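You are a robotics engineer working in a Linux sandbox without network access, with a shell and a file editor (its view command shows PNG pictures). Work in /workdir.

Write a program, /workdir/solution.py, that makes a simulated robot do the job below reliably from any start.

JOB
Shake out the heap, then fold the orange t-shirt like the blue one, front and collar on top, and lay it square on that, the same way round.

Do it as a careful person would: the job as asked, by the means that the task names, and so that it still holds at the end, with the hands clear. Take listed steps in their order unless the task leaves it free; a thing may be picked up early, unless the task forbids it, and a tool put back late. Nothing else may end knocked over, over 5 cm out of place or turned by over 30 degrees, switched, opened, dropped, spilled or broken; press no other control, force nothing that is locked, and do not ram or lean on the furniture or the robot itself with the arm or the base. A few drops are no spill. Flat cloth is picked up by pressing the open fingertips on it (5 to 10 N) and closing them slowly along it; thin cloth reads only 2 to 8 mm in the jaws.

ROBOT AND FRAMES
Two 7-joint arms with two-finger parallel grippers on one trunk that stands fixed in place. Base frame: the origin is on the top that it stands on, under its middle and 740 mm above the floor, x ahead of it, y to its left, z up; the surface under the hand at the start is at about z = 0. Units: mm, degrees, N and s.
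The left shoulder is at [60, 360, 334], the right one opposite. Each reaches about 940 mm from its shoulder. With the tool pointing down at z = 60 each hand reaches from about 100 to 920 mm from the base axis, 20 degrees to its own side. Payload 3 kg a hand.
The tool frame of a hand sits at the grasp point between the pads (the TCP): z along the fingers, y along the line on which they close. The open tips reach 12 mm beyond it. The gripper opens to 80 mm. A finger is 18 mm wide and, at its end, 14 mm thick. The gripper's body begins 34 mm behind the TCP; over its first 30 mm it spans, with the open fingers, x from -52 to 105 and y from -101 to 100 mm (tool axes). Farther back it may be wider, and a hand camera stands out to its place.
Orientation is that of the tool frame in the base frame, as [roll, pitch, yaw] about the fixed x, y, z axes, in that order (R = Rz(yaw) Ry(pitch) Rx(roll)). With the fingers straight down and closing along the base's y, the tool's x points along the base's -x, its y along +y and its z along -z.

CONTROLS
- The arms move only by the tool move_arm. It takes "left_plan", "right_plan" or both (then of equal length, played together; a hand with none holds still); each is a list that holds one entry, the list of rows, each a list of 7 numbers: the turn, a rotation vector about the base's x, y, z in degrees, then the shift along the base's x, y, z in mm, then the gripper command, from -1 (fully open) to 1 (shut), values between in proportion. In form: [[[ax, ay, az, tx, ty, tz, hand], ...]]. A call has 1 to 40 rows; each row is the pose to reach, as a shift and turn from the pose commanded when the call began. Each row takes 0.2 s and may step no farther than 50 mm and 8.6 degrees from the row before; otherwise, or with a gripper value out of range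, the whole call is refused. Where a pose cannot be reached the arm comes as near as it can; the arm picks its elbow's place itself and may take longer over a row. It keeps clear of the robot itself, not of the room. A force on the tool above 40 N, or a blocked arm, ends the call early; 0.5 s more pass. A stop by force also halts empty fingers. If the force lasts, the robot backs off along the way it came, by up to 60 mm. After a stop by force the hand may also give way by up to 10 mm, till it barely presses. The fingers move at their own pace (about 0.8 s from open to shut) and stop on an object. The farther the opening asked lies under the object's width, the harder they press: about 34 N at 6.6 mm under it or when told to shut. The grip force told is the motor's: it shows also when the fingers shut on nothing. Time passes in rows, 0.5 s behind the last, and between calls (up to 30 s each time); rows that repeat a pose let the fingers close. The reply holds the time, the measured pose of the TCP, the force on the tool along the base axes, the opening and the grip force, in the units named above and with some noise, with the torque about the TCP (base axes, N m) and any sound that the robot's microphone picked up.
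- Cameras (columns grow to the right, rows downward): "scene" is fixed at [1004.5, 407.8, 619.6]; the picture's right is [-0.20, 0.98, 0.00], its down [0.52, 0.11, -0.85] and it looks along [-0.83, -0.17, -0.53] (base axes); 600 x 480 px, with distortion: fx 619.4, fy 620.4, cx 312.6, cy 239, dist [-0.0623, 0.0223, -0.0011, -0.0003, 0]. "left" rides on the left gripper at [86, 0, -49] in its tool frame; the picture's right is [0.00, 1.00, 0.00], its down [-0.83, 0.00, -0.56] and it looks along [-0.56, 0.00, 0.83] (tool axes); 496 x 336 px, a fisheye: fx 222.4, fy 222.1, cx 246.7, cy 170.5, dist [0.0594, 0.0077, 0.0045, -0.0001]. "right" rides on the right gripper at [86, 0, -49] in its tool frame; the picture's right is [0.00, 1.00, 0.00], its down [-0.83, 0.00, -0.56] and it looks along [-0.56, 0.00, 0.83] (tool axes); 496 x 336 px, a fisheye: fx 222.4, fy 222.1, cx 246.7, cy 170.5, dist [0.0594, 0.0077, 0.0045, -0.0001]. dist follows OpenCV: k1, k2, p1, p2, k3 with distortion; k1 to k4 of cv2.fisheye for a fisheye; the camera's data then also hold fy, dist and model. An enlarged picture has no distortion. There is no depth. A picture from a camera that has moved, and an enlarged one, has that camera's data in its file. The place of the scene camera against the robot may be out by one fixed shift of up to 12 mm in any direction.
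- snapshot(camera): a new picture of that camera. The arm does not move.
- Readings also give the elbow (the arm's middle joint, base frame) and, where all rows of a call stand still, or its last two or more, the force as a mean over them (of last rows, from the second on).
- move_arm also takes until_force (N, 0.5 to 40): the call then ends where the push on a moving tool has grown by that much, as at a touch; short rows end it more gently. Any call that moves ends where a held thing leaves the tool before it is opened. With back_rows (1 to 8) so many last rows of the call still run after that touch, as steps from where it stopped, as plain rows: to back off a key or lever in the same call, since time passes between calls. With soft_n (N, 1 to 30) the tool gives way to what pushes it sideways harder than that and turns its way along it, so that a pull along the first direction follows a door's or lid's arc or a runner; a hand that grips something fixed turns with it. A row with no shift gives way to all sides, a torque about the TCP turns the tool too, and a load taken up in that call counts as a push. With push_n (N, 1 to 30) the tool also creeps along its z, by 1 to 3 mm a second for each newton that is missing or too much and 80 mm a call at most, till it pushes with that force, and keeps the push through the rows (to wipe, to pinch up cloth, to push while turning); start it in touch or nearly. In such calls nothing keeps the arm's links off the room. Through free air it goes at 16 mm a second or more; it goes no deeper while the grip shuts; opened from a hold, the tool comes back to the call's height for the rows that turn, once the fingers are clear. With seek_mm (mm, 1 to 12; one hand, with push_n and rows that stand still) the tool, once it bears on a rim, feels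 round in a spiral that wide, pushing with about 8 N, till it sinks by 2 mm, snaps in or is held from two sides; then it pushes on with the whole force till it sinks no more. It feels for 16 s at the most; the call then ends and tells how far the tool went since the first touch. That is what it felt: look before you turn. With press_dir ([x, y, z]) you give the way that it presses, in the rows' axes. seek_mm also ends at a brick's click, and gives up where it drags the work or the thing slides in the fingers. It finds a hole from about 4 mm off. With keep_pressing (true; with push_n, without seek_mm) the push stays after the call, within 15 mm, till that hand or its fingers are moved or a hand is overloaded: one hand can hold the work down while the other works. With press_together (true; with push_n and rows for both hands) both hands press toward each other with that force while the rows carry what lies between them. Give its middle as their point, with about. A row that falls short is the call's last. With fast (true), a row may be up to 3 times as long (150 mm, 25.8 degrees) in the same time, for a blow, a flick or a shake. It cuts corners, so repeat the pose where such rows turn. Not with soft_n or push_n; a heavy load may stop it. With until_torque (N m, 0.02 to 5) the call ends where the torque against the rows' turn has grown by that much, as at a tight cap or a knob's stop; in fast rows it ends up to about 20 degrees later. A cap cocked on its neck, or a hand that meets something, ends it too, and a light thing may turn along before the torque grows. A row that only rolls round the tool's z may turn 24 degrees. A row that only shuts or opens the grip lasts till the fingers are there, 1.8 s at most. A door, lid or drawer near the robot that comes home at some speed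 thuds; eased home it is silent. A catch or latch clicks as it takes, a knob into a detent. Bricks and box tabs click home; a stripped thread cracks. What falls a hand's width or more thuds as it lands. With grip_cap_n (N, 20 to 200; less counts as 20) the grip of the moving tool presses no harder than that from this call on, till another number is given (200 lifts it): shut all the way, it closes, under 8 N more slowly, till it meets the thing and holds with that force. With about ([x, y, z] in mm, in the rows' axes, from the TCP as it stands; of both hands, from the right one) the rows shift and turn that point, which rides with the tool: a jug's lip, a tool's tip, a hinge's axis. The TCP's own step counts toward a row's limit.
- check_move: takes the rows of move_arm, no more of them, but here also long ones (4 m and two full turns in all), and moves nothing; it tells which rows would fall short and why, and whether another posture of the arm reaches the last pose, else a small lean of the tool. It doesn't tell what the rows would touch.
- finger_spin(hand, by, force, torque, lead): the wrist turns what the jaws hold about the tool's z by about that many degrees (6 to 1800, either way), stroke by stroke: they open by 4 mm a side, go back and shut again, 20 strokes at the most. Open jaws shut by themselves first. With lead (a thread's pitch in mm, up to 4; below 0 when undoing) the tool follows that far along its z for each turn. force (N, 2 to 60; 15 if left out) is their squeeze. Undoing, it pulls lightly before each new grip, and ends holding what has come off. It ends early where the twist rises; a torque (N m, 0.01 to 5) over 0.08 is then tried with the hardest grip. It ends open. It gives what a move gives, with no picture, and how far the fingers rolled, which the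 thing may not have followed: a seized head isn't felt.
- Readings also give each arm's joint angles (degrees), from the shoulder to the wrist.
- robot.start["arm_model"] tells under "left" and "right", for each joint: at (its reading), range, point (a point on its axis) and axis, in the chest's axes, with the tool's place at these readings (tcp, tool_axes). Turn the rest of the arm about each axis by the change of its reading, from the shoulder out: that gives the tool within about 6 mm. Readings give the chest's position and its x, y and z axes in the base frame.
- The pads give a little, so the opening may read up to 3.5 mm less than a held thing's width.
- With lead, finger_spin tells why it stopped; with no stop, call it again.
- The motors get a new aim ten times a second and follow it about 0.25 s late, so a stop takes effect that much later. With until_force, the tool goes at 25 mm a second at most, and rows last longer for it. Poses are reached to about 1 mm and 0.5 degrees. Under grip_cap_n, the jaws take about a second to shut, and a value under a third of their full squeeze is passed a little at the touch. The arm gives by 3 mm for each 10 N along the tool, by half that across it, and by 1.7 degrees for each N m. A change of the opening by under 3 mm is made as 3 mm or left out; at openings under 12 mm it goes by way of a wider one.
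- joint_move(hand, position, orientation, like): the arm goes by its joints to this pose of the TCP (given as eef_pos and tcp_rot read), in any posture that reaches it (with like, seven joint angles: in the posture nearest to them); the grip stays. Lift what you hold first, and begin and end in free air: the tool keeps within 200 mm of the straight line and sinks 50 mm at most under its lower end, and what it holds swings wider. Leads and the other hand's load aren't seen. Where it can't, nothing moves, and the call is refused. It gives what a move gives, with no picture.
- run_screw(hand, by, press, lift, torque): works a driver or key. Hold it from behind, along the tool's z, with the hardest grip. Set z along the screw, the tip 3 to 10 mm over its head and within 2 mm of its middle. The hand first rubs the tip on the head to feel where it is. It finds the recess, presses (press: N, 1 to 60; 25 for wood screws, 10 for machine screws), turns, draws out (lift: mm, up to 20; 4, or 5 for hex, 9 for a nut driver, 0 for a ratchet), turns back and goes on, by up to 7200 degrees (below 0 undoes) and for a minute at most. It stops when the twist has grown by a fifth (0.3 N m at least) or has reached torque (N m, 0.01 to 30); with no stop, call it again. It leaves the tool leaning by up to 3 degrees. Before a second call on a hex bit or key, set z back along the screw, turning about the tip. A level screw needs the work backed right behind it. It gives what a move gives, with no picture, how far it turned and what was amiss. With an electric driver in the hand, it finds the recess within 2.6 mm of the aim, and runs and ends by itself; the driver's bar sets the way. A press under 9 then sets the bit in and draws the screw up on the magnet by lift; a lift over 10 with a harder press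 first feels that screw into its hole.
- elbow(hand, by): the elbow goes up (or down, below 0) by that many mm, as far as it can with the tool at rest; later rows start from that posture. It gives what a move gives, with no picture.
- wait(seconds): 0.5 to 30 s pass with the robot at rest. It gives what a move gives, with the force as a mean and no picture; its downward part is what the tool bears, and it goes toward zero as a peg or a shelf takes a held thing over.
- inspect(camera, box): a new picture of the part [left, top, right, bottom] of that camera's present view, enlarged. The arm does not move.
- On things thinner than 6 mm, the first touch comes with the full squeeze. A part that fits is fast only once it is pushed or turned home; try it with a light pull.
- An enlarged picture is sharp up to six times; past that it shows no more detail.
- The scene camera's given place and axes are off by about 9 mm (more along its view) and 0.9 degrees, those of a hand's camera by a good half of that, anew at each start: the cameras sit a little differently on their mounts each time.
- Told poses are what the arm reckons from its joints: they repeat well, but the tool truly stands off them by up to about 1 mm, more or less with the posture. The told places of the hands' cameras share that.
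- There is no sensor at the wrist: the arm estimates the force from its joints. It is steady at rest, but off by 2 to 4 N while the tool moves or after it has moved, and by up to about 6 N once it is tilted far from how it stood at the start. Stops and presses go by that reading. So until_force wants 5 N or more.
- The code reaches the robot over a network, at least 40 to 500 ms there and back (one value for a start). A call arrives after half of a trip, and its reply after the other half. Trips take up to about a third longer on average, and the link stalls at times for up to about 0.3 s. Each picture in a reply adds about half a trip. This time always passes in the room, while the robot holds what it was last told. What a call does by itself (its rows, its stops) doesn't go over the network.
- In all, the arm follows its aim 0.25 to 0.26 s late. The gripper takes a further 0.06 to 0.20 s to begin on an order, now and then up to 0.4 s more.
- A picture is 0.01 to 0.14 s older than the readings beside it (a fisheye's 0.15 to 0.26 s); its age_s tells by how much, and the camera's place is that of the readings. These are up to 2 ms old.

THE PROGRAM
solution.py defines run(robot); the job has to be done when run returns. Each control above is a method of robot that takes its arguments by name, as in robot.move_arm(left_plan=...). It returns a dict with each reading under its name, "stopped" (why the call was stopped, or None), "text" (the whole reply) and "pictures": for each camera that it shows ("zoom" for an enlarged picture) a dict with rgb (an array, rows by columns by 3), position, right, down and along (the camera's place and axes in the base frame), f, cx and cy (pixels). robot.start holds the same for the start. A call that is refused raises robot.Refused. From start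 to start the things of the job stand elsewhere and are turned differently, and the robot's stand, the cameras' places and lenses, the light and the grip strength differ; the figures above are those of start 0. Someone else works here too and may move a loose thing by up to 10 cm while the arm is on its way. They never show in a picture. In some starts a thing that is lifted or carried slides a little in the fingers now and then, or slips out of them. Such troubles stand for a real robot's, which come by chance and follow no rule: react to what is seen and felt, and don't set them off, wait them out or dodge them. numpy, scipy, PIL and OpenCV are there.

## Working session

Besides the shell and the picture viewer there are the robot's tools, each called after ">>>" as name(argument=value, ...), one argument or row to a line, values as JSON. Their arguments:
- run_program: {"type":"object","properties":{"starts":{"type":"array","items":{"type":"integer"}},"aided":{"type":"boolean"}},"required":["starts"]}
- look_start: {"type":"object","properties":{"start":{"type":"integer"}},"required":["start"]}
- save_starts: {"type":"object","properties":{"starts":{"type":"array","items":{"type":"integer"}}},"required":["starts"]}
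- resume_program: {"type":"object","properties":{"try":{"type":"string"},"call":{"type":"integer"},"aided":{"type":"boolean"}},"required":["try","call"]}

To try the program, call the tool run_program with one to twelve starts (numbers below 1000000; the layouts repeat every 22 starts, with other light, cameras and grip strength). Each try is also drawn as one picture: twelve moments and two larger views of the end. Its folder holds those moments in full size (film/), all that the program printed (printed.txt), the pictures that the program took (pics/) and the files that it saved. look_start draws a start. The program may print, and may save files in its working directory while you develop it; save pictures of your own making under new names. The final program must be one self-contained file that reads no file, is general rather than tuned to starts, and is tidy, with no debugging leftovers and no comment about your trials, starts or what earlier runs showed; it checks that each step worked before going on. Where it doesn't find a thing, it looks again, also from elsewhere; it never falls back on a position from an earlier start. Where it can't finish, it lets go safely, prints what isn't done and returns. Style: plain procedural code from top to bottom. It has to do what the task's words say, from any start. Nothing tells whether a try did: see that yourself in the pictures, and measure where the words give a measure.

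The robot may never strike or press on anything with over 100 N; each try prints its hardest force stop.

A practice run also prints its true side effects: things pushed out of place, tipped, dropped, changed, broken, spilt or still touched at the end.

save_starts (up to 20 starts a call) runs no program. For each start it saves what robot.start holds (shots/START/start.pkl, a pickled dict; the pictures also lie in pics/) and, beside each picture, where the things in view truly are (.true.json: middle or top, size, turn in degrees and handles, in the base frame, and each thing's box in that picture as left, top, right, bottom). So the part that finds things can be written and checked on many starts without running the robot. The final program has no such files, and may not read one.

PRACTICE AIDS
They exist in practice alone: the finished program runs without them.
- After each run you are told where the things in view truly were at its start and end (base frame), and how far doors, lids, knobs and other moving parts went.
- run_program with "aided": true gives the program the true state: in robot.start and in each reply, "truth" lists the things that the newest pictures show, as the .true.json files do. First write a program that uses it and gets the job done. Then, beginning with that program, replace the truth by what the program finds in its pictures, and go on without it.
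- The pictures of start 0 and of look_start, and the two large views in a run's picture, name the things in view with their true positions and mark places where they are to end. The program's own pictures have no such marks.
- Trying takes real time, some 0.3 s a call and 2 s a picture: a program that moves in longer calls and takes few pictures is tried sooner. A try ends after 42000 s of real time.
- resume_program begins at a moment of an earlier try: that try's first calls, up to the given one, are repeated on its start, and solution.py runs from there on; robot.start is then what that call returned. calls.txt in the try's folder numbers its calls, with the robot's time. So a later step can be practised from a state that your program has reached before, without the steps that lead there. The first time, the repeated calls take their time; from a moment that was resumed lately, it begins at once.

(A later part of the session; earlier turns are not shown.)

```bash
cd /workdir && wc -l dev/parts/*.py && cat dev/parts/1_*.py dev/parts/2_*.py
```

```text
  123 dev/parts/1_head.py
  186 dev/parts/2_arms.py
  361 dev/parts/3_sight.py
  168 dev/parts/4_cloth.py
  223 dev/parts/5_spread.py
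  221 dev/parts/6_fold.py
 1282 total
"""Shakes out the orange t-shirt, folds it like the blue one and lays it square on that.

The shirt is passed from tip to tip till it hangs by its sleeves, then laid face down by its hem. Its
sleeves are folded across the back, it is lifted by the shoulders, so that its sides close behind it, and laid
onto the pile in an S, front and collar on top. Every step is chosen from a new picture, so a step that failed
is simply done again.

Places on the table are complex numbers, x + iy in mm. A frame is a pair (origin, direction).
A pose of a hand is [x, y, z, yaw, lean x, lean y, opening]: at yaw 0 the fingers close along y with
the camera on the robot's side, and the wrist leans by so many degrees toward x and y.
"""
import cv2
import numpy as np
from scipy.optimize import least_squares
from scipy.spatial import ConvexHull
from scipy.spatial.transform import Rotation

HANDS = ("left", "right")
OTHER = {"left": "right", "right": "left"}
SIDE = {"left": 1, "right": -1}
SHOULDER = {"left": 60 + 360j, "right": 60 - 360j}
SHOULDER_Z, UPPER_ARM, FOREARM = 334, 327, 393
CAMERA = np.array([86.0, 0, -49])
PARK = {h: np.array([460, 570 * SIDE[h], 340, -50 * SIDE[h], 0, 0, 80.0]) for h in HANDS}
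# Balls (x, y, z, radius) that enclose a hand, in its tool frame, and the trunk, in the base frame.
HAND_BALLS = np.array([[0, y, -68, 36] for y in (-70, -35, 0, 35, 70)]
                      + [[0, 0, z, r] for z, r in ((-120, 50), (-165, 52), (-207, 58), (-245, 52))]
                      + [[86, 0, -52, 27], [0, 30, -15, 20], [0, -30, -15, 20]], float)
TRUNK_BALLS = np.array([[0, 0, z, 55 if z < 160 else 25] for z in range(30, 800, 55)], float)
# The lowest points of a shut hand, and the way in which they move as it opens.
UNDERSIDE = np.array([[0, -14, 12], [0, 14, 12], [100, 0, -34]] + [[x, y, -36] for x in (-25, 25) for y in (-90, -45, 45, 90)])
JAWS = np.sign(UNDERSIDE) * [0, 1, 0] * (UNDERSIDE[:, 2:] > 0)
# At this height of the tool its fingertips press on thin cloth but just miss the bare table.
PINCH_Z = 13.4

# Half outlines: the real part runs toward the collar, the imaginary part to the side.
TOP = [-13, -1 + 46j, -27 + 100j, -42 + 140j, -58 + 170j]
SLEEVE = [-100 + 218j, -170 + 185j, -168 + 146j]
HEM = [0, 143j, -70 + 143j]
FOLDED = [87, 94 + 43j, 64 + 84j, -84 + 77j, -95]
COLLAR = np.array([70 - 50j, 55 - 39j, 44 - 25j, 38, 44 + 25j, 55 + 39j, 70 + 50j])
# How far from the shirt's middle its sides are folded, and how far below its top the shoulders are held.
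FOLD_LINE, INSET = 83, 33
# How far the shirt hangs down from one tip, from two tips and from its hem.
TIP_DROP, TIPS_DROP, HEM_DROP = 420, 305, 362
# How far apart the hands hold two tips at most and the hem, and how far they like to draw back with the hem.
TIPS_SPAN, HEM_SPAN, HEM_ROOM = 355, 256, 400
# What it costs, in mm of that way, to lay the chest on the pile, and how much farther it then comes to lie.
PILE_COST, PILE_SLIDE = 70, 22
GRIP_ANGLES = 90 + np.arange(-120, 121, 15)
ROUNDS = 60

CELL = 2.5
GRID = np.arange(-100, 950, CELL)[:, None] + 1j * np.arange(-850, 850, CELL)

now = {}
scene = {}


# ---------------------------------------------------------------- plane geometry

def unit(v):
    return v / (np.abs(v) + 1e-9)


def heading(degrees):
    return np.exp(1j * np.radians(degrees))


def pair_angle(v):
    """Direction of v in degrees, counted so that 90 (from the right hand to the left) is the middle."""
    return (np.angle(v, deg=True) + 90) % 360 - 90


def over(x):
    return np.maximum(x, 0)


def place(frame, local):
    return frame[0] + frame[1] * local


def local(frame, p):
    return (p - frame[0]) / frame[1]


def in_space(p, z):
    return np.stack(np.broadcast_arrays(np.real(p), np.imag(p), z), -1)


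def flat(xy):
    return xy[..., 0] + 1j * xy[..., 1]


def length(v):
    return np.linalg.norm(v, axis=-1, keepdims=True) + 1e-9


def mirrored(half):
    """The whole outline, from the end of one half round to the end of the other."""
    half = np.array(half, complex)
    return np.r_[half[half.imag > 0][::-1].conj(), half]


def convex_sides(corners):
    sides = ConvexHull(np.c_[corners.real, corners.imag]).equations
    return flat(sides), -sides[:, 2]


def outside(sides, p):
    """How far p lies outside a convex shape (below 0: inside)."""
    return ((np.asarray(p)[..., None] * sides[0].conj()).real - sides[1]).max(-1)


def off_pile(p):
    return outside(convex_sides(place(scene["pile"], mirrored(FOLDED))), p)


def height(p, slope=45):
    """Height of what cloth at p lies on; beside the pile it slopes down to the table."""
    return scene["pile_top"] * np.clip(1 - off_pile(p) / slope, 0, 1)


# ---------------------------------------------------------------- the arms

def pose(p, z, yaw, lean=0, opening=0):
    return np.stack(np.broadcast_arrays(np.real(p), np.imag(p), z, yaw, np.real(lean), np.imag(lean), opening), -1) * 1.0


def lean_of(poses):
    return flat(poses[..., 4:])


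def leaning(lean):
    return Rotation.from_rotvec(in_space(1j * lean, 0).reshape(-1, 3), degrees=True)


def tool_axes(poses):
    """The tool's x, y and z as rows."""
    yaw = heading(poses[..., 3])
    upright = np.stack([in_space(-yaw, 0), in_space(1j * yaw, 0), in_space(0 * yaw, -1)], -2)
    return upright @ leaning(lean_of(poses)).inv().as_matrix().reshape(upright.shape)


def turn_of(poses):
    return Rotation.from_matrix(tool_axes(poses).swapaxes(-1, -2))


def across(v, axis):
    v = v - (v * axis).sum(-1, keepdims=True) * axis
    return v / length(v)


def wrist(h, poses):
    """The wrist's middle and the flange, as seen from the shoulder."""
    slant = heading(abs(lean_of(poses)))
    up = in_space(unit(lean_of(poses)) * slant.imag, slant.real)
    flange = poses[..., :3] + 210 * up - in_space(SHOULDER[h], SHOULDER_Z)
    return flange - 88 * across(flange, up), flange


def elbow(middle):
    """Where the elbow stands over an arm whose wrist has this middle."""
    reach = length(middle)
    along = (UPPER_ARM**2 + reach**2 - FOREARM**2) / (2 * reach)
    return middle / reach * along + across(np.eye(3)[2], middle / reach) * np.sqrt(over(UPPER_ARM**2 - along**2))


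def leaned(h, poses):
    """The poses, leaning just enough to keep the wrist in easy reach and off the trunk, and the elbow off a wall behind.

    Near the table the jaws stay level.
    """
    tried = np.repeat(poses[..., None, :], 28, -2)
    radial, yaw, free = flat(tried) - SHOULDER[h], heading(tried[..., 3]), 1.5 * over(tried[..., 2] - 20)
    near = np.hypot(abs(radial), tried[..., 2] + 210 - SHOULDER_Z) < 620
    lean = lean_of(tried) + np.arange(0, 56, 2) * np.where(near, unit(unit(radial) + 2), -unit(radial))
    lean = np.clip((lean / yaw).real, -12 - free, 24 + free) + 1j * np.clip((lean / yaw).imag, -free, free)
    tried[..., 4], tried[..., 5] = (lean * yaw).real, (lean * yaw).imag
    middle, flange = wrist(h, tried)
    strain = over(228 - length(middle)[..., 0]) + over(length(middle)[..., 0] - 690) + over(265 - abs(flat(flange)))
    strain += over(-(flat(elbow(middle)) / unit(flat(middle))).real - 85) + over(190 - abs(flat(middle) + SHOULDER[h]))
    return np.take_along_axis(tried, strain.round().argmin(-1)[..., None, None], -2)[..., 0, :]


def arm_balls(h, poses):
    w = wrist(h, poses)[0]
    bend = elbow(w)
    links = [bend + (w - bend) * k for k in np.linspace(0, 1, 6)] + [bend * k for k in (0, 0.35, 0.7)]
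    links += [0 * w - [0, 0, down] for down in (90, 180, 270)] + [w + in_space(-60j * SIDE[h] * unit(flat(w)), 0)]
    centres = np.concatenate([poses[..., None, :3] + HAND_BALLS[:, :3] @ tool_axes(poses),
                              np.stack(links, -2) + in_space(SHOULDER[h], SHOULDER_Z)], -2)
    return centres, np.r_[HAND_BALLS[:, 3], 84, 84, 80, 76, 70, 66, [70] * 3, 80, 80, 90, 78]


def clearance(a, b):
    apart = np.linalg.norm(a[0][..., :, None, :] - b[0][..., None, :, :], axis=-1)
    return (apart - a[1][:, None] - b[1]).min((-1, -2))


def shut_hands():
    return [h for h in HANDS if now[h][6] == 0]


def room(poses, others=None):
    """The least margin, in mm, of these poses to the arms' limits, the trunk, the pile and each other.

    Unless others tells where it is, a hand without poses is taken to hold still if shut, else to park.
    """
    others = others or {**PARK, **{h: now[h] for h in shut_hands()}}
    poses = {h: leaned(h, p) for h, p in poses.items()}
    balls = {h: arm_balls(h, poses.get(h, others[h])) for h in HANDS}
    margins = [clearance(balls["left"], balls["right"])]
    for h, p in poses.items():
        middle, flange = wrist(h, p)
        reach = length(middle)[..., 0]
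        twist = SIDE[h] * (np.angle(flat(flange), deg=True) - p[..., 3]) - 45
        margins += [2 * (reach - 214), 2 * (706 - reach), 3 * (155 - abs(twist)), abs(flat(middle) + SHOULDER[h]) - 170,
                    clearance((balls[h][0], np.minimum(balls[h][1], 62)), (TRUNK_BALLS[:, :3], TRUNK_BALLS[:, 3])) - 8]
        if "pile" in scene:
            low = p[..., None, :3] + (UNDERSIDE + JAWS * p[..., None, 6:] / 2) @ tool_axes(p)
            margins.append(8 * (low[..., 2] - height(flat(low), 18) + 2).min(-1))
    return np.min(np.broadcast_arrays(*margins), 0)


def take_bearings(hands):
    """Takes the measured poses as those from which the next rows are counted."""
    for h in hands:
        side, _, fingers = Rotation.from_euler("xyz", now["reply"][h + "_tcp_rot"], degrees=True).as_matrix().T
        lean = -unit(flat(fingers)) * np.degrees(np.arctan2(abs(flat(fingers)), -fingers[2]))
        middle = -90 * SIDE[h]
        yaw = middle + np.angle(-flat(leaning(-lean).apply(side)[0]) / heading(middle), deg=True)
        opening = min(now["reply"][h + "_opening"], 80)
        now[h] = np.r_[now["reply"][h + "_eef_pos"], yaw, lean.real, lean.imag, opening * (opening > 20)]


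def rows_through(ways, speed):
    """Rows from the present poses through the waypoints, in steps of at most speed mm."""
    stops = {h: np.vstack([now[h], leaned(h, np.array(way, ndmin=2))]) for h, way in ways.items()}
    legs = np.array([np.diff(s, axis=0) for s in stops.values()])
    need = np.maximum(length(legs[..., :3]) / speed, length(legs[..., 3:6]) / (speed / 6))
    counts = np.ceil(need.max(0)[:, 0]).astype(int)
    rows = {}
    for h, s in stops.items():
        rows[h] = np.vstack([np.linspace(a, b, n + 1)[1:] for a, b, n in zip(s, s[1:], counts)])
        rows[h][:, 6] = np.repeat(s[1:, 6], counts)
    return rows


def go(ways, speed=45, may_stop=False, anyway=False, **options):
    """Moves the hands through their waypoints; raises RuntimeError where that does not come off."""
    rows = rows_through(rows_through(ways, speed), speed * 1.08)
    if not anyway and room(rows, now).min() < min(-8, room({h: now[h] for h in rows}, now) - 2):
        raise RuntimeError("no room for the move")
    for first in range(0, len(next(iter(rows.values()))), 40):
        plans = {}
        for h in rows:
            part = rows[h][first:first + 40]
            turns = (turn_of(part) * turn_of(now[h]).inv()).as_rotvec(degrees=True)
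            plans[h + "_plan"] = [np.c_[turns, part[:, :3] - now[h][:3], 1 - part[:, 6] / 40].tolist()]
        now["reply"] = reply = now["robot"].move_arm(**plans, **options, fast=speed > 45)
        now.update({h: rows[h][:first + 40][-1] for h in rows})
        if reply["stopped"] or any(length(now[h][:3] - reply[h + "_eef_pos"]) > 12 for h in rows):
            take_bearings(rows)
            if not may_stop:
                raise RuntimeError(reply["stopped"] or "a hand fell short")


def arc(h, start, goal):
    """Waypoints that lead round the arm's own shoulder, well above the table."""
    way = np.linspace(start, goal, 4 + int(length((goal - start)[:4])[0] / 60))
    ends = flat(way[[0, -1]]) - SHOULDER[h]
    p = SHOULDER[h] + np.linspace(*abs(ends), len(way)) * np.exp(1j * np.linspace(*np.angle(ends), len(way)))
    return np.vstack([pose(p, np.maximum(way[:, 2], 150), way[:, 3], lean_of(way), goal[6])[1:-1], goal])


def swing(h, goal):
    """Takes an empty hand to this pose by its joints, with the elbow straight above the arm."""
    w, flange = wrist(h, goal)
    reach, bearing = length(w)[0], np.angle(flat(flange), deg=True)
    raised = np.degrees(np.arcsin(w[2] / reach) + np.arccos((UPPER_ARM**2 + reach**2 - FOREARM**2) / (2 * UPPER_ARM * reach)))
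    bend = 206.7 - np.degrees(np.arccos((UPPER_ARM**2 + FOREARM**2 - reach**2) / (2 * UPPER_ARM * FOREARM)))
    joints = np.array([-SIDE[h] * bearing, 75.4 - raised, 0, bend, 0, 104.6 + raised - bend, SIDE[h] * (goal[3] - bearing)])
    try:
        now["reply"] = now["robot"].joint_move(hand=h, position=goal[:3].tolist(), like=joints.tolist(),
                                               orientation=turn_of(goal).as_euler("xyz", degrees=True).tolist())
    except now["robot"].Refused:
        return go({h: arc(h, now[h], goal)}, 100)
    take_bearings([h])
    if length(now[h][:3] - goal[:3]) > 12:
        raise RuntimeError(now["reply"]["stopped"] or "a hand fell short")


def travel(goals):
    """Takes the empty hands to these poses, in an order that keeps them apart. An empty hand with none parks."""
    def merit(order):
        places, least = dict(now), 25
        for h, goal in order:
            least = min(least, room({h: arc(h, places[h], goal)}, places).min())
            places[h] = goal
        return least - 3 * len(order)

    moves = [(h, leaned(h, goals.get(h, PARK[h]))) for h in HANDS if h not in shut_hands()]
    moves = sorted(((h, goal) for h, goal in moves if length((goal - now[h])[:6]) > 8), key=lambda m: m[0] in goals)
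    orders = [moves, moves[::-1]]
    orders += [[(h, PARK[h]) for h, _ in order[-count:]] + order for order in orders for count in (1, 2)]
    for h, goal in max(orders, key=merit):
        swing(h, goal)
```

```bash
cd /workdir && cat dev/parts/3_*.py
```

```text
# ---------------------------------------------------------------- seeing

def camera_axes(picture):
    return np.array([picture["right"], picture["down"], picture["along"]], float).T


def corrected(picture):
    """The picture with its camera's place and axes put right."""
    error, axes = scene["camera_error"][HANDS.index(picture["hand"])], camera_axes(picture)
    right, down, along = (axes @ Rotation.from_rotvec(error[3:], degrees=True).as_matrix()).T
    return {**picture, "position": picture["position"] + axes @ error[:3], "right": right, "down": down, "along": along}


def from_above(picture, z, grid=GRID):
    """The logarithm of a hand camera's colours at the grid's places; nan where it does not see them."""
    x, y, depth = np.moveaxis((in_space(grid, z) - picture["position"]) @ camera_axes(picture), -1, 0)
    angle = np.arctan2(np.hypot(x, y), depth)
    spread = angle * np.polyval([*picture["dist"][3::-1], 1], angle**2) / (np.hypot(x, y) + 1e-9)
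    u, v = picture["cx"] + picture["f"] * x * spread, picture["cy"] + picture["fy"] * y * spread
    rgb = cv2.GaussianBlur(picture["rgb"].astype("f4"), (0, 0), 0.6)
    colours = np.log(cv2.remap(rgb, u.astype("f4"), v.astype("f4"), cv2.INTER_LINEAR) + 4)
    clear_of_fingers = v < picture["cy"] + 58 + picture["shut"] * np.clip(1.3 * (abs(u - picture["cx"]) - 45), 0, 55)
    colours[~(clear_of_fingers & (v > 1) & (u > 1) & (u < rgb.shape[1] - 2) & (angle < 1.02))] = np.nan
    return colours


def warmth(colours):
    return colours[..., 0] - colours[..., 2]


def redness(colours):
    return colours[..., 0] - 1.5 * colours[..., 1] + 0.5 * colours[..., 2]


def pale(colours):
    warm = cv2.GaussianBlur(warmth(colours), (0, 0), 0.7)
    return cleaned((warm < 0.55) & (warm > -0.05) & ~grown(warm < -0.2, 8), 4)


def disc(mm):
    return cv2.getStructuringElement(cv2.MORPH_ELLIPSE, (2 * round(mm / CELL) + 1,) * 2)


def grown(mask, mm):
    return cv2.dilate(mask.astype("u1"), disc(mm)) > 0


def cleaned(mask, mm):
    return cv2.morphologyEx(mask.astype("u1"), cv2.MORPH_OPEN, disc(mm)) > 0


def value_at(image, p):
    cell = (np.asarray(p) - GRID[0, 0]) / CELL
    return image[np.clip(np.rint(cell.real).astype(int), 0, GRID.shape[0] - 1),
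                 np.clip(np.rint(cell.imag).astype(int), 0, GRID.shape[1] - 1)]


def area(mask):
    return mask.sum() * CELL**2


def blobs(mask):
    """The mask's separate parts with their holes filled, the largest first."""
    contours = cv2.findContours(mask.astype("u1"), cv2.RETR_EXTERNAL, cv2.CHAIN_APPROX_NONE)[0]
    return [cv2.drawContours(np.zeros(mask.shape, "u1"), [c], 0, 1, -1) > 0
            for c in sorted(contours, key=cv2.contourArea, reverse=True)[:4]]


def even_outline(corners, smooth=1):
    """Points about 6 mm apart along a closed polygon, with their outward normals."""
    corners = np.r_[corners, corners[0]]
    way = np.r_[0, np.cumsum(abs(np.diff(corners)))]
    points = np.interp(np.linspace(0, way[-1], max(int(way[-1] / 6), 8), endpoint=False), way, corners)
    normals = unit(np.roll(points, -smooth) - np.roll(points, smooth)) / 1j
    return points, normals * np.sign((points.conj() * normals).real.sum())


def outline(mask):
    contour = max(cv2.findContours(mask.astype("u1"), cv2.RETR_EXTERNAL, cv2.CHAIN_APPROX_NONE)[0], key=len)
    points, normals = even_outline(GRID[contour[:, 0, 1], contour[:, 0, 0]], 2)
    return points + normals * CELL / 2, normals


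def pattern(half):
    """The points and normals of a symmetric piece of outline that is open at its near end."""
    corners = mirrored(half)
    points, normals = even_outline(corners)
    return part_of((points, normals), (abs(points.real - corners[-1].real) > 1) | (abs(points.imag) > corners[-1].imag))


def part_of(edge, chosen):
    return edge[0][chosen], edge[1][chosen]


def misfit(edge, model, frame):
    """Distances between seen points (rows) and model points (columns); large where they face apart."""
    facing = (edge[1][:, None] / (model[1] * frame[1])).real
    return abs(edge[0][:, None] - place(frame, model[0])) + 100 * over(0.85 - facing)


def refine(edge, model, frame):
    """Slides and turns the frame till the model lies on the nearest parts of the seen edge."""
    origin, direction = frame
    for reach in (16, 12, 9, 7, 5, 5):
        distances = misfit(edge, model, (origin, direction))
        nearest, weight = distances.argmin(1), np.exp(-(distances.min(1) / reach) ** 2 / 4)
        points, normals = place((origin, direction), model[0][nearest]), model[1][nearest] * direction
        pivot = np.average(points, weights=weight + 1e-9)
        slopes = np.c_[normals.real, normals.imag, (1j * (points - pivot) / normals).real / 100] * weight[:, None]
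        gaps = ((edge[0] - points) / normals).real * weight
        x, y, turn = np.linalg.solve(slopes.T @ slopes + 0.3 * np.eye(3), slopes.T @ gaps)
        origin = pivot + x + 1j * y + (origin - pivot) * np.exp(1j * turn / 100)
        direction = direction * np.exp(1j * turn / 100)
    return origin, direction


def fits(edge, model, directions, count):
    """Frames in which the model lies on much of the seen edge, found by voting."""
    found, middle = [], edge[0].mean()
    for direction in directions:
        i, j = np.nonzero((edge[1][:, None] / (model[1] * direction)).real > 0.96)
        cells = (edge[0][i] - model[0][j] * direction - middle) / 6 + 100 + 100j
        votes = np.histogram2d(cells.real, cells.imag, 200, [[0, 200]] * 2)[0]
        votes = cv2.GaussianBlur(votes, (0, 0), 1)
        x, y = np.unravel_index(votes.argmax(), votes.shape)
        found.append((votes.max(), middle + 6 * (x - 99.5 + 1j * (y - 99.5)), direction))
    peaks = []
    for _, origin, direction in sorted(found, key=lambda f: -f[0]):
        if all(abs(origin - o) + 200 * abs(direction - d) > 60 for o, d in peaks):
            peaks.append((origin, direction))
    return [refine(edge, model, frame) for frame in peaks[:count]]


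def matched(edge, model, frame, tolerance=8):
    """For each model point, how well (0 to 1) the seen edge runs through it."""
    return np.exp(-(over(misfit(edge, model, frame).min(0) - 3) / tolerance) ** 2)


def grain_matches(pictures):
    """Pairs of rays (two picture numbers, two directions in their cameras) that meet the same wood grain."""
    grains = []
    for picture in pictures:
        colours = from_above(picture, 0)
        wood = (warmth(colours) > 0.35) & (redness(colours) < 0.27)
        grey = np.nan_to_num(colours.mean(-1), nan=4)
        grain = cv2.GaussianBlur(grey, (0, 0), 0.5) - cv2.GaussianBlur(grey, (0, 0), 4)
        grain /= np.sqrt(cv2.GaussianBlur(grain**2, (0, 0), 8) + 1e-4)
        wood &= (abs(GRID.real - 380) < 430) & (abs(GRID.imag) < 680)
        grains.append((np.clip(128 + 45 * grain, 0, 255).astype("u1"), ~grown(~wood, 28)))
    pairs = []
    for i, j in zip(*np.triu_indices(len(pictures), 1)):
        both = (grains[i][1] & grains[j][1]).astype("u1")
        spots = cv2.goodFeaturesToTrack(grains[i][0], 150, 0.01, 12, mask=both, blockSize=15)
        for u, v in [] if spots is None else spots[:, 0].astype(int):
            window, patch = grains[j][0][v - 21:v + 22, u - 21:u + 22], grains[i][0][v - 13:v + 14, u - 13:u + 14]
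            score = cv2.matchTemplate(window, patch, cv2.TM_CCOEFF_NORMED)
            a, b = np.unravel_index(score.argmax(), score.shape)
            if score[a, b] < 0.55 or min(a, b) < 1 or max(a, b) > 15:
                continue
            peak = score[a - 1:a + 2, b - 1:b + 2]
            da, db = np.gradient(peak)
            mixed = (da[1, 2] - da[1, 0]) / 2
            bend = [[np.diff(peak[:, 1], 2)[0], mixed], [mixed, np.diff(peak[1], 2)[0]]]
            if np.linalg.eigvalsh(bend).max() < -0.015:
                shift = CELL * flat([a - 8, b - 8] - np.linalg.solve(bend, [da[1, 1], db[1, 1]]))
                rays = [(in_space(p, 0) - pictures[k]["position"]) @ camera_axes(pictures[k])
                        for k, p in ((i, GRID[v, u]), (j, GRID[v, u] + shift))]
                pairs.append([i, j, *rays[0], *rays[1]])
    return np.array(pairs).reshape(-1, 8)


def calibrate(pictures):
    """Finds how the hand cameras sit on their mounts, so that all pictures agree on the table's grain."""
    def disagreement(error, pairs, scale):
        scene["camera_error"] = error.reshape(2, 6)
        views = [corrected(p) for p in pictures]
        places, axes = np.array([v["position"] for v in views]), np.array([camera_axes(v) for v in views])
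        hits = []
        for k, ray in ((pairs[:, 0].astype(int), pairs[:, 2:5]), (pairs[:, 1].astype(int), pairs[:, 5:])):
            ray = np.einsum("nij,nj->ni", axes[k], ray)
            hits.append(places[k, :2] - ray[:, :2] * places[k, 2:] / ray[:, 2:])
        return np.r_[(hits[0] - hits[1]).ravel() / scale, error / np.tile([4, 4, 6, 0.5, 0.5, 0.5], 2)]

    scene["camera_error"] = np.zeros((2, 6))
    for scale in (3, 1):
        pairs = grain_matches([corrected(p) for p in pictures])
        best = least_squares(disagreement, scene["camera_error"].ravel(), loss="cauchy", args=(pairs, scale))
        scene["camera_error"] = best.x.reshape(2, 6)


def median_seen(views):
    """The median over the views that see a place; 0 where none does."""
    views = np.sort(views, 0)
    count = np.isfinite(views).sum(0, keepdims=True)
    middle = [np.take_along_axis(views, k, 0)[0] for k in (over(count - 1) // 2, count // 2)]
    return np.nan_to_num(np.mean(middle, 0))


def find_pile(pictures):
    """Finds the blue shirt, its height from the pictures' parallax and its collar from outline and seam."""
    model, guess = even_outline(mirrored(FOLDED)), 30
    views = [from_above(p, guess) for p in pictures]
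    best = (0.6, None)
    for blob in blobs(cleaned(median_seen([warmth(v) for v in views]) < -0.1, 10)):
        edge = outline(blob)
        for frame in fits(edge, model, heading(np.arange(0, 360, 5)), 1):
            best = max(best, (matched(edge, model, frame).mean(), blob), key=lambda b: b[0])
    if best[1] is None:
        return False
    near = grown(best[1], 25)
    whole = [k for k, v in enumerate(views) if np.isfinite(v[near]).all()
             and 0.85 < area(near & (warmth(v) < -0.1)) / area(best[1]) < 1.2]
    if not whole:
        return False
    slopes, places = [[0, 0, 0.05]], [0.05 * guess]
    for k in whole:
        middle, eye = GRID[near & (warmth(views[k]) < -0.1)].mean(), np.array(pictures[k]["position"])
        lean = (flat(eye) - middle) / (eye[2] - guess)
        slopes += [[1, 0, -lean.real], [0, 1, -lean.imag]]
        places += [(middle - lean * guess).real, (middle - lean * guess).imag]
    x, y, z = np.linalg.lstsq(slopes, places, rcond=None)[0]
    scene["pile_top"] = z + 13
    colours = median_seen([from_above(pictures[k], z + 8) for k in whole])
    edge = outline(blobs(cleaned(near & (warmth(colours) < -0.1), 10))[0])
    grey = cv2.GaussianBlur(colours.mean(-1), (0, 0), 1)

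    def likeness(frame):
        seam = value_at(grey, place(frame, COLLAR - 14)) - value_at(grey, place(frame, COLLAR))
        return matched(edge, model, frame, 4).mean() + 3 * np.median(seam)

    first = fits(edge, model, heading(np.arange(0, 360, 5)), 1)[0]
    scene["pile"] = max((refine(edge, model, (x + 1j * y, first[1] * 1j**k)) for k in range(4)), key=likeness)
    return True


def find_table(pictures):
    """Finds the table's four edges. One that does not show clearly is put just beyond what stands on it."""
    slopes = []
    for colours in (from_above(p, 0) for p in pictures):
        tints = cv2.GaussianBlur(np.dstack([warmth(colours), 2 * redness(colours), colours.mean(-1) / 2]), (0, 0), 1.3)
        slopes.append(np.gradient(tints, CELL, axis=(0, 1)))
    slope = flat(np.moveaxis(median_seen(slopes), 0, -1))
    strength = length(abs(slope))[..., 0]
    steep = strength > 0.002
    weight = np.minimum(strength[steep] / 0.006, 1) * CELL**2 / 12
    slope, points = slope[steep] / strength[steep][:, None], GRID[steep]
    standing = np.r_[list(SHOULDER.values()), place(scene["pile"], mirrored(FOLDED))]

    def edge_toward(normal):
        nearest = (standing / normal).real.max()
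        beyond = (points / normal).real - nearest
        square_on = ((slope / normal).real ** 2).sum(1) ** 2
        lengths = np.bincount((beyond[beyond > 0] / 4).astype(int), (weight * square_on)[beyond > 0], 400)
        lengths = np.convolve(lengths, np.ones(3), "same") - np.convolve(lengths, np.ones(21) / 7, "same")
        return lengths.max(), nearest + (4 * lengths.argmax() + 2 if lengths.max() > 280 else 45)

    def sides(angle):
        return np.array([edge_toward(heading(angle) * 1j**k) for k in range(4)])

    angle = max(np.arange(0, 90, 1.5), key=lambda a: sides(a)[:, 0].sum())
    angle = max(angle + np.arange(-1, 1.1, 0.5), key=lambda a: sides(a)[:, 0].sum())
    scene["table"] = heading(angle) * 1j ** np.arange(4), sides(angle)[:, 1]


def follow_pile(pictures):
    """Keeps the pile's place up to date from as much of its edge as shows."""
    points, normals = [], []
    for picture in pictures:
        colours = from_above(picture, scene["pile_top"] - 5)
        blue = cleaned((warmth(colours) < -0.1) & (abs(GRID - scene["pile"][0]) < 260), 5)
        blue &= outside(scene["table"], GRID) < 20
        for blob in blobs(blue):
            p, n = outline(blob)
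            beside = value_at(colours, p + 9 * n)
            free = (redness(beside) < scene["wood"] + 0.1) & (warmth(beside) > 0.5) & (area(blob) > 1500)
            points, normals = np.r_[points, p[free]], np.r_[normals, n[free]]
    if len(points) > 40:
        edge, model = (points, normals), even_outline(mirrored(FOLDED))
        frames = fits(edge, model, scene["pile"][1] * heading(np.arange(-40, 41, 5)), 1)
        frames.append(refine(edge, model, scene["pile"]))
        shares = [matched(edge, model, frame, 4).mean() for frame in frames]
        if max(shares) > 0.45:
            scene["pile"] = frames[int(shares[1] > shares[0] - 0.1)]


def find_shirt(colours):
    """What a view from above shows of the orange shirt, or None."""
    on_table = (outside(scene["table"], GRID) < -3) & (abs(GRID) > 70)
    for h in HANDS:
        on_table &= abs(GRID - SHOULDER[h]) > 105
    red, warm = (cv2.GaussianBlur(tint(colours), (0, 0), 0.7) for tint in (redness, warmth))
    wood = on_table & (warm > 0.5) & (red < 0.27)
    if area(wood) < 5000:
        return None
    scene["wood"] = np.median(red[wood])
    orange = cleaned(on_table & (red > scene["wood"] + 0.125) & (warm > red + 0.33), 2.5)
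    parts = blobs(orange)
    if not parts or area(parts[0]) < 4000:
        return None
    near = grown(parts[0], 40)
    daisy = pale(colours) & near & (outside(convex_sides(GRID[orange & near]), GRID) < 0)
    mask = blobs(orange | grown(daisy, 4))[0]
    return {"mask": mask, "edge": outline(mask), "print": GRID[daisy & mask], "middle": GRID[mask].mean(),
            "whole": np.isfinite(red[grown(mask, 10)]).all()}


def eye(p, z, yaw, tilt=22):
    """The pose that puts a hand's camera at this place, looking nearly straight down."""
    poses = pose(p, z, yaw, tilt * heading(yaw), 80)
    poses[..., :3] -= CAMERA @ tool_axes(poses)
    return poses


def snap(hands):
    now["robot"].wait(seconds=0.5)
    return [{**now["robot"].snapshot(camera=h)["pictures"][h], "hand": h, "shut": h in shut_hands()} for h in hands]


def survey(turn=0):
    """Looks over the whole table from six places; gives the middle of the orange shirt, or None."""
    pictures = []
    for p, z, yaw, tilt in ((400 + 200j, 620, 0, 22), (430 + 400j, 500, -80, 22), (520 + 230j, 520, -165, 30)):
        travel({h: eye(p.real + 1j * SIDE[h] * (p.imag + 2 * turn), z, SIDE[h] * (yaw + turn), tilt) for h in HANDS})
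        pictures += snap(HANDS)
    calibrate(pictures)
    pictures = [corrected(p) for p in pictures]
    if not find_pile(pictures):
        return None
    find_table(pictures)
    shirt = find_shirt(median_seen([from_above(p, 4) for p in pictures]))
    return shirt and shirt["middle"]


def glance(p, z=520):
    """Looks down on p with an empty hand; gives what shows of the shirt, or None."""
    choices = []
    for h in HANDS:
        if h not in shut_hands():
            poses = eye(p, z, -90 * SIDE[h] + np.arange(-120, 121, 15))
            effort = abs(poses[:, 3] - now[h][3]) + abs(p - SHOULDER[h]) - 30 * np.minimum(room({h: poses}), 25)
            effort += 40 * abs(lean_of(leaned(h, poses)) - lean_of(poses))
            choices.append((effort.min(), h, poses[effort.argmin()]))
    _, h, goal = min(choices, key=lambda c: c[0])
    travel({h: goal})
    picture = corrected(snap([h])[0])
    follow_pile([picture])
    shirt = find_shirt(from_above(picture, height(p) + 18 if scene["lay"][0] == "folded" else height(GRID) + 4))
    if shirt:
        scene["shirt"] = shirt["middle"]
    return shirt


def look():
    """Looks at the shirt where it is thought to lie, and again till all of it is in view."""
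    for z in (540, 580, 620):
        shirt = glance(scene["shirt"], z)
        if shirt and shirt["whole"]:
            break
    return shirt
```

```bash
cd /workdir && cat dev/parts/4_*.py dev/parts/5_*.py
```

```text
# ---------------------------------------------------------------- handling cloth

def holding(hands, middle, z, angle, span=0, roll=10):
    """Poses of shut hands that stand span apart along angle, with their cameras outward.

    The wrists of hands that are close together roll apart, unless the arm is bent too sharply for that.
    """
    poses = {}
    for h in hands:
        outward = SIDE[h] * heading(angle)
        p = middle + outward * span / 2
        lean = (len(hands) == 2) * (np.asarray(span) < 200) * np.clip((abs(p - SHOULDER[h]) + z - 390) / 8, 0, roll)
        poses[h] = pose(p, np.maximum(z, height(p, 5) + 22), angle - 90 - 90 * SIDE[h], outward * lean)
    return poses


def descent(h, grip, opening, inward, levels):
    """Poses so far above a pinch, with the jaws open and the finger on the inward side over the grip."""
    p = flat(grip) - inward * opening / 2
    lean = lean_of(leaned(h, pose(p, PINCH_Z, grip[..., 3], lean_of(grip))))
    z = PINCH_Z + 0.15 * abs(lean) + scene["pile_top"] * (off_pile(p) < -5)
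    return pose(p[..., None], z[..., None] + levels, grip[..., 3:4], lean[..., None], opening)


def pinch_room(grips, opening, inward=0):
    return room({h: descent(h, grip, opening, inward, [135, 60, 0]) for h, grip in grips.items()}).min(-1)


def holds(h, least=0.7):
    return h in shut_hands() and least < now["reply"][h + "_opening"]


def check_hold(hands):
    for h in hands:
        if not holds(h):
            raise RuntimeError(f"the {h} hand holds no cloth")


def pinch(grips, opening, inward=0, least=1.5):
    """Presses the open fingertips on the cloth and shuts them slowly; the one on the inward side stands still."""
    above = {h: descent(h, grip, opening, inward, [135, 42]) for h, grip in grips.items()}
    middle = np.mean([flat(p) for p in [*grips.values(), *(now[h] for h in shut_hands())]])
    aside = {h: unit(flat(grip) - middle) * over(150 - abs(flat(grip) - middle)) for h, grip in grips.items()}
    if pinch_room(grips, opening, inward) < -8:
        raise RuntimeError("no room for the pinch")
    travel({h: way[0] + pose(aside[h], 0, 0) for h, way in above.items()})
    go(above, 100)
    gaps = np.r_[np.linspace(opening, 12, 5), 0, 0]
    for h, grip in grips.items():
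        on_pile = above[h][1, 2] > 80
        way = descent(h, grip, opening, inward, [25, 20, 15, 10, 6, 4, 2] + [0, -2, -4] * int(on_pile))
        for deeper in (0, 0.6, 1.2):
            go({h: way}, may_stop=True, anyway=True, until_force=9 if on_pile else 12)
            z = max(way[-1, 2] - 2, now["reply"][h + "_eef_pos"][2] - 2.2) - deeper
            go({h: pose(flat(grip) - inward * gaps / 2, z + (gaps == 0), grip[3], lean_of(way[-1]), gaps)}, may_stop=True, anyway=True)
            if holds(h, least) or z > way[6, 2] + 14:
                break
            go({h: pose(flat(now[h]), now[h][2] + np.array([4, 4, 4]), grip[3], lean_of(now[h]), opening)}, anyway=True)
    check_hold(grips)


def let_go(hands, toward, opening, stroke=0, climb=0):
    """Opens with one finger standing still, strokes the cloth's edge flat and rises."""
    shifts = toward * (opening * np.array([0.25] + [0.5] * 6) + stroke * np.array([0, 0, 0, 0.5, 1, 1, 1]))
    rises = np.array([0, 0, 0, climb / 2, climb, 50, 110])
    gaps = opening * np.array([0.5] + [1] * 6)
    keep = [0, 1, 2, 3, 4, 5, 6] if stroke > 20 else [0, 1, 2, 4, 5, 6] if stroke else [0, 1, 2, 5, 6]
    go({h: pose(flat(now[h]) + shifts, now[h][2] + rises, now[h][3], lean_of(now[h]), gaps)[keep] for h in hands}, anyway=True)


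def rise(h):
    """Lifts an open hand off the cloth, away from the other hand and the trunk."""
    aside = np.r_[0, 70 * heading(np.arange(0, 360, 45))]
    ways = pose(flat(now[h]) + np.outer(aside, [0, 1]), now[h][2] + np.array([45, 120]), now[h][3], lean_of(now[h]), 34)
    go({h: ways[np.argmax(np.minimum(room({h: ways[:, 1]}, now), 70) - abs(aside) / 10)]}, 70, anyway=True)


def set_down(hands):
    """Lowers what these hands hold, opens them and lifts them clear."""
    ways = {}
    for h in hands:
        low = min(now[h][2], height(flat(now[h])) + 45)
        lean = unit(lean_of(now[h])) * min(abs(lean_of(now[h])), 12) * (abs(flat(now["left"] - now["right"])) < 200)
        ways[h] = pose(flat(now[h]), low, now[h][3], lean, np.array([0, 34, 34, 34]))
    if ways:
        if room(rows_through(ways, 45), now).min() < 0:
            travel({})
        go(ways, anyway=True)
    for h in ways:
        rise(h)


def lift(goals, speed):
    """Peels the held shirt off what it lies on and takes it to these poses. It must not drag over the pile."""
    start, end = (np.mean([flat(poses[h]) for h in goals]) for poses in (now, goals))
    along, choices = scene["shirt"] - start, []
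    for peel in (1.2, 0.8, 0.4, 0) if off_pile(start + along * np.arange(3)).min() < -10 else (0.4, 0):
        middle = start + peel * along * np.array([0.2, 0.75, 1, 0.5, 0]) + (end - start) * np.array([0, 0, 0, 0.5, 1])
        for share in np.array([[0, 0.1, 0.4, 0.7, 1], [0.2, 0.7, 1, 1, 1]]):
            ways = {}
            for h, goal in goals.items():
                first, last = flat(now[h]) - start + 1e-6, flat(goal) - end + 1e-6
                ways[h] = now[h] + np.outer(share, goal - now[h])
                z = now[h][2] + (goal[2] - now[h][2]) * np.array([0.15, 0.5, 1, 1, 1])
                ways[h][:, :3] = in_space(middle + first * (last / first) ** share, z)
            choices.append((min(room(rows_through(ways, speed), now)[1:].min(), -2), ways))
    go(max(choices, key=lambda c: c[0])[1], speed)
    check_hold(goals)


def recover(keep_hold):
    """After a hitch: opens the hands and lifts them clear. One that holds the shirt up may keep it."""
    now["reply"] = now["robot"].wait(seconds=0.5)
    take_bearings(HANDS)
    keeper = [h for h in HANDS if keep_hold and holds(h) and now[h][2] > 120][:1]
    holders = [] if keeper else list(filter(holds, HANDS))
    for h in HANDS:
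        try:
            if h in keeper:
                scene["shirt"] = flat(now[h])
            elif h not in holders and (now[h][6] == 0 or now[h][2] < 120):
                go({h: pose(flat(now[h]), now[h][2] + np.zeros(3), now[h][3], lean_of(now[h]), 34)}, anyway=True)
                rise(h)
            if h == HANDS[-1]:
                set_down(holders)
        except (RuntimeError, now["robot"].Refused) as hitch:
            print("while letting go:", hitch)


# ---------------------------------------------------------------- choosing places

def awkward(h, p):
    """How hard it is for this hand to work at p."""
    reach = abs(p - SHOULDER[h])
    cramped = over(310 - reach) + 2 * over(280 - reach) + 3 * over(260 - abs(p - SHOULDER[OTHER[h]]))
    return cramped + over(reach - 680) + over(170 - np.real(p))


def pair_cost(frame, spot):
    """How hard it is to work with the left hand at this spot of the frame and the right one opposite."""
    askew = abs(np.angle(frame[1], deg=True))
    return awkward("left", place(frame, spot)) + awkward("right", place(frame, np.conj(spot))) + askew / 4


def crowding(frame, half, mind_pile=True):
    """The cost of a cloth of this half outline reaching onto the pile, against the arms or over the table's edge."""
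    free = [-outside(scene["table"], GRID) - 5] + [abs(GRID - s) - 105 for s in SHOULDER.values()]
    free += [off_pile(GRID) - 15] * mind_pile
    rim = even_outline(mirrored(half))[0]
    points = place((frame[0][:, None], frame[1][:, None]), np.r_[rim[::4], (rim[::12] + rim.mean()) / 2, rim.mean()])
    depth = over(-value_at(np.min(free, 0), points)).max(1)
    return 5 * depth + depth**2 / 4


def spots(xs, ys, angles, lengths=0):
    """Every combination of a place, a direction and a length."""
    return [a.ravel() for a in np.meshgrid(xs[:, None] + 1j * ys, heading(angles), lengths)]


def cheapest(cost, margin):
    """The index of the cheapest candidate that leaves the arms room (margin gives that)."""
    for chunk in np.argsort(cost)[:1600].reshape(-1, 40):
        spare = margin(chunk)
        if spare.max() > 6:
            return chunk[np.argmin(cost[chunk] + over(20 - spare) + 1e4 * (spare <= 6))]
    raise RuntimeError("no room to lay the shirt")


# ---------------------------------------------------------------- shaking out

def shake_and_lay(hands, frame, laid, cost, drop, span=0, halt=999):
    """Lifts the held shirt, shakes it and lays its free end out flat; the hands keep their hold.

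    The cheapest of the candidates is taken and given back: frame is where the free end comes to lie,
    pointing away from the hands, laid is how far they have room to draw back and drop how high they begin.
    """
    def way(k):
        away, far = frame[1][k, None], laid[k, None]
        back = np.minimum(far, [-20, -65, 25, -20, 5, 110, halt, 999])
        z = (drop + 0 * laid)[k, None] - back + [95, 95, 95, 50, 0, 0, 0, 0]
        z[..., -1] = 30 if halt < 999 else 45
        spans = span - over(span - HEM_SPAN) * np.array([0, 0, 0, 0, 0, 0.7, 1, 1])
        angle = pair_angle(away * (1j if len(hands) == 2 else -SIDE[hands[0]]))
        return holding(hands, frame[0][k, None] - away * back, z, angle, spans)

    k = cheapest(cost, lambda k: (room(way(k), PARK) + [0, 10, 10, 0, 0, 0, 0, 0]).min(-1))
    ways = way(k)
    scene["lay"] = None, None
    travel({})
    lift({h: p[0] for h, p in ways.items()}, 90)
    go({h: p[[2, 1] * 3 + [0] * 5] for h, p in ways.items()}, 135)
    go({h: p[3:-1] for h, p in ways.items()})
    scene["shirt"] = frame[0][k] - frame[1][k] * min(laid[k], 300) / 2
    check_hold(hands)
    return (frame[0][k], frame[1][k]), laid[k]


def lay_in_line(h):
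    """Lays the shirt that hangs from this hand in a line, with its lowest tip toward the other hand."""
    end, away, laid = spots(np.arange(160, 401, 20), SIDE[h] * np.arange(20, 261, 20),
                            -90 * SIDE[h] + np.arange(-45, 46, 7.5), 270)
    frame = (end + away * laid, away)
    cost = crowding(frame, [100 + 70j, -300 + 70j]) / 2 + 2 * awkward(OTHER[h], place(frame, 66)) + awkward(h, end) / 2
    cost += abs(frame[0] - 280 + 50j * SIDE[h]) / 3
    return shake_and_lay([h], frame, laid, cost, TIP_DROP)[0]


def toward_trunk(lengths, aside):
    """Candidates for a lay with both hands that ends before the trunk: frames, lengths and costs."""
    end, away, laid = spots(np.arange(110, 321, 15), np.arange(-aside, aside + 1, 15), np.arange(-45, 46, 7.5), lengths)
    return (end + away * laid, away), laid, lengths.max() - laid + 0.15 * pair_cost((end, away), 130j)


def look_ahead(lay):
    """What the two hands that hold the shirt see of its laid end, each on its side; the strip between is filled in."""
    q, hand = local(lay, GRID), local(lay, flat(now["left"]))
    grid = place(lay, q.real + 1j * np.where(q.imag > 0, 1, -1) * np.maximum(abs(q.imag), 45))
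    left, right = (from_above(corrected(p), height(grid) + 4, grid) for p in snap(HANDS))
    colours = np.where(q.imag[..., None] * hand.imag > 0, left, right)
    colours[q.real < hand.real + 25] = np.nan
    return find_shirt(colours)


def lay_by_tips(span):
    """Lays out what hangs below the two held tips; gives the frame of that and what the hands see of it."""
    frame, laid, cost = toward_trunk(np.array([120, 135, 150]), 90)
    cost += crowding(frame, [28, 28 + 150j, -90 + 170j, -190 + 170j]) + pair_cost(frame, -30 + 128j)
    cost += 2 * abs(np.angle(frame[1], deg=True)) + abs(frame[0].imag) / 2
    lay = shake_and_lay(HANDS, frame, laid, cost, TIPS_DROP, span)[0]
    return lay, look_ahead(lay)


def hem_lays():
    """Candidates for a lay by the hem: frames, lengths, costs and drops. If need be, the chest lies on the pile."""
    frame, laid, cost = toward_trunk(np.arange(HEM_ROOM - 135, HEM_ROOM + 1, 15), 150)
    half = [-55, 8 + 72j, -35 + 195j, -90 + 230j, -170 + 195j, -250 + 145j]
    cost += pair_cost(frame, -45 + 72j)
    for sleeve in (-102 + 170j, -102 - 170j):
        cost += np.minimum(*(awkward(h, place(frame, sleeve)) for h in HANDS))
    beside = crowding(frame, half) + 1.3 * over(30 - off_pile(frame[0]))
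    upon = crowding(frame, half, False) + PILE_COST
    for side in (1j, -1j):
        shoulder, sleeve = (off_pile(place(frame, PILE_SLIDE + spot)) for spot in (-41 + 72 * side, -100 + 125 * side))
        upon += 2 * over(22 + shoulder) + 0.4 * over(34 + shoulder) + 2 * over(26 - sleeve)
    return frame, laid, cost + np.minimum(beside, upon), HEM_DROP + scene["pile_top"] * (upon < beside)


def lay_by_hem(grips, inward):
    """Takes the hem's corners and lays the whole shirt out with its collar away from the robot."""
    pinch(grips, 28, inward)
    lay, laid = shake_and_lay(HANDS, *hem_lays(), HEM_SPAN, 220)
    taut = HEM_DROP - 22 - 0.7 * height(place(lay, -35), 5)
    back = min(laid - 12, taut)
    ends = holding(HANDS, place(lay, -np.array([back, laid])), 30, pair_angle(1j * lay[1]), HEM_SPAN)
    for h, (end, last) in ends.items():
        lean = lean_of(leaned(h, last))
        ends[h] = pose(flat(end), 20 + 0.42 * abs(lean), end[3], lean)
    go(ends)
    let_go(HANDS, -lay[1], 24, min(laid - 12 - back, 48))
    scene["lay"] = "by the hem", lay


def best_grip(h, spot, inward):
    """A grip for this spot, across the inward direction if there is room for that, and its margin."""
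    grips = holding([h], spot, 0, GRIP_ANGLES)
    spare = pinch_room(grips, 40)
    k = np.argmax(np.minimum(spare, 20) - abs(GRIP_ANGLES - 90) / 30 + 5 * abs((heading(GRIP_ANGLES) / inward).real))
    return {h: grips[h][k]}, spare[k]


def take(hands, spot, inward):
    """Pinches this spot with the first of these hands that has room; gives that hand."""
    for h in hands:
        grip, spare = best_grip(h, spot, inward)
        if spare > 0:
            pinch(grip, 40)
            return h
    raise RuntimeError("the shirt is out of reach")


def just_inside(shirt, tip):
    """A spot on the cloth just inside this point of its outline, and the direction that leads there."""
    inward = unit(GRID[shirt["mask"] & (abs(GRID - tip) < 45)].mean() - tip)
    return tip + 24 * inward, inward


def outermost(shirt, frame, around, outward, within):
    """The outline's outermost point near this place of the frame."""
    points = local(frame, shirt["edge"][0])
    return shirt["edge"][0][np.argmax((points / outward).real - 100 * over(abs(points - around) - within))]


def best_fit(shirt, model, directions):
    frame = fits(shirt["edge"], model, directions, 1)[0]
    return matched(shirt["edge"], model, frame).mean(), frame


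def face_up(shirt, around):
    return np.sum(abs(shirt["print"] - around) < 70) * CELL**2 > 600


def edge_along(shirt, frame, start, direction):
    """How far the cloth reaches from a point of the frame in this direction."""
    steps = np.arange(0, 260.0)
    on_cloth = value_at(shirt["mask"], place(frame, start + direction * steps))
    return steps[on_cloth.argmin()]


def pair_grips(shirt, frame, asides, inset):
    """Grips for both hands at these places across the frame, just inside the far edge, and their inward direction."""
    left, right = (place(frame, 1j * s - 70 - inset + edge_along(shirt, frame, 1j * s - 70, 1)) for s in asides)
    return holding(HANDS, (left + right) / 2, 0, pair_angle(left - right), abs(left - right)), 1j * unit(left - right)


def hem_fit(shirt, lay):
    return best_fit(shirt, pattern(HEM), lay[1] * heading(np.arange(-36, 37, 3)))


def flat_hem(shirt, lay):
    """The grips for the hem's corners and their inward direction, if the hem lies flat there; else None."""
    share, frame = hem_fit(shirt, lay)
    if share < 0.8 or area(shirt["mask"]) < 39000:
        return None
    asides = [side * (np.clip(edge_along(shirt, frame, -24, 1j * side), 125, 160) - 18) for side in (1, -1)]
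    grips, inward = pair_grips(shirt, frame, asides, 32)
    return (grips, inward) if pinch_room(grips, 28, inward) > -3 else None


def nearest_first(spot):
    return sorted(HANDS, key=lambda h: awkward(h, spot) + abs(spot - SHOULDER[h]) / 20)


def take_tip(shirt, merit):
    """Takes the shirt by the point of its outline with the most merit, if that is a sound place to pinch."""
    points, normals = shirt["edge"]
    inside = points - 24 * normals
    unsound = over(outside(scene["table"], points) + 30) + 3 * over(40 - abs(off_pile(inside) - 5))
    unsound += np.minimum(*(awkward(h, inside) for h in HANDS))
    luck = now["dice"].uniform(0, 1 + 40 * scene["hitches"], len(points))
    spot, inward = just_inside(shirt, points[np.argmax(merit - unsound + luck)])
    take(nearest_first(spot), spot, inward)


def take_sleeve(shirt, frame, crosswise):
    """Takes the shirt that lies in this frame by a sleeve. Taken crosswise, it will come to lie the other side up."""
    choices = []
    for h in HANDS:
        side = 1j * SIDE[h] * (-1 if crosswise else 1)
        spot, inward = just_inside(shirt, outermost(shirt, frame, -120 + 185 * side, side, 70))
        choices.append((min(best_grip(h, spot, inward)[1], 20) + abs(local(frame, spot).imag) / 5, h, spot, inward))
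    _, h, spot, inward = max(choices, key=lambda c: c[0])
    take([h], spot, inward)


def pass_on(h):
    """Lays out the shirt that hangs from this hand and takes its lowest tip. If both then hold a tip, goes on with both."""
    line = lay_in_line(h)
    shirt = glance(line[0])
    if shirt is None:
        raise RuntimeError("the shirt is out of sight")
    tip = outermost(shirt, line, -80, 1, 220)
    spot, inward = just_inside(shirt, tip)
    if local(line, tip).real > -15 and best_grip(OTHER[h], spot, inward)[1] > 0:
        return spread(take([OTHER[h]], spot, inward))
    set_down([h])
    take(nearest_first(spot), spot, inward)


def spread(newest):
    """Trades the two held tips for the corners that hang lowest, till the hem lies flat before the hands."""
    span = TIPS_SPAN
    for trades in range(4):
        lay, shirt = lay_by_tips(span)
        if shirt is None:
            break
        if hem_fit(shirt, lay)[0] > 0.75:
            set_down(HANDS)
            return scene.update(lay=("by two tips", lay))
        points = local(lay, shirt["edge"][0])
        corner = np.argmax(points.real + 0.55 * abs(points.imag) - 9 * over(-105 - points.real))
        h = HANDS[int(points[corner].imag < 0)]
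        spot, inward = just_inside(shirt, shirt["edge"][0][corner])
        if trades == 3 or best_grip(h, spot, inward)[1] <= 0:
            break
        set_down([h])
        newest = take([h], spot, inward)
        between = np.hypot(TIPS_DROP + points[corner].real - 24, span / 2 + abs(points[corner].imag))
        span = np.clip(between - 30, 200, TIPS_SPAN)
    set_down([OTHER[newest]])
```

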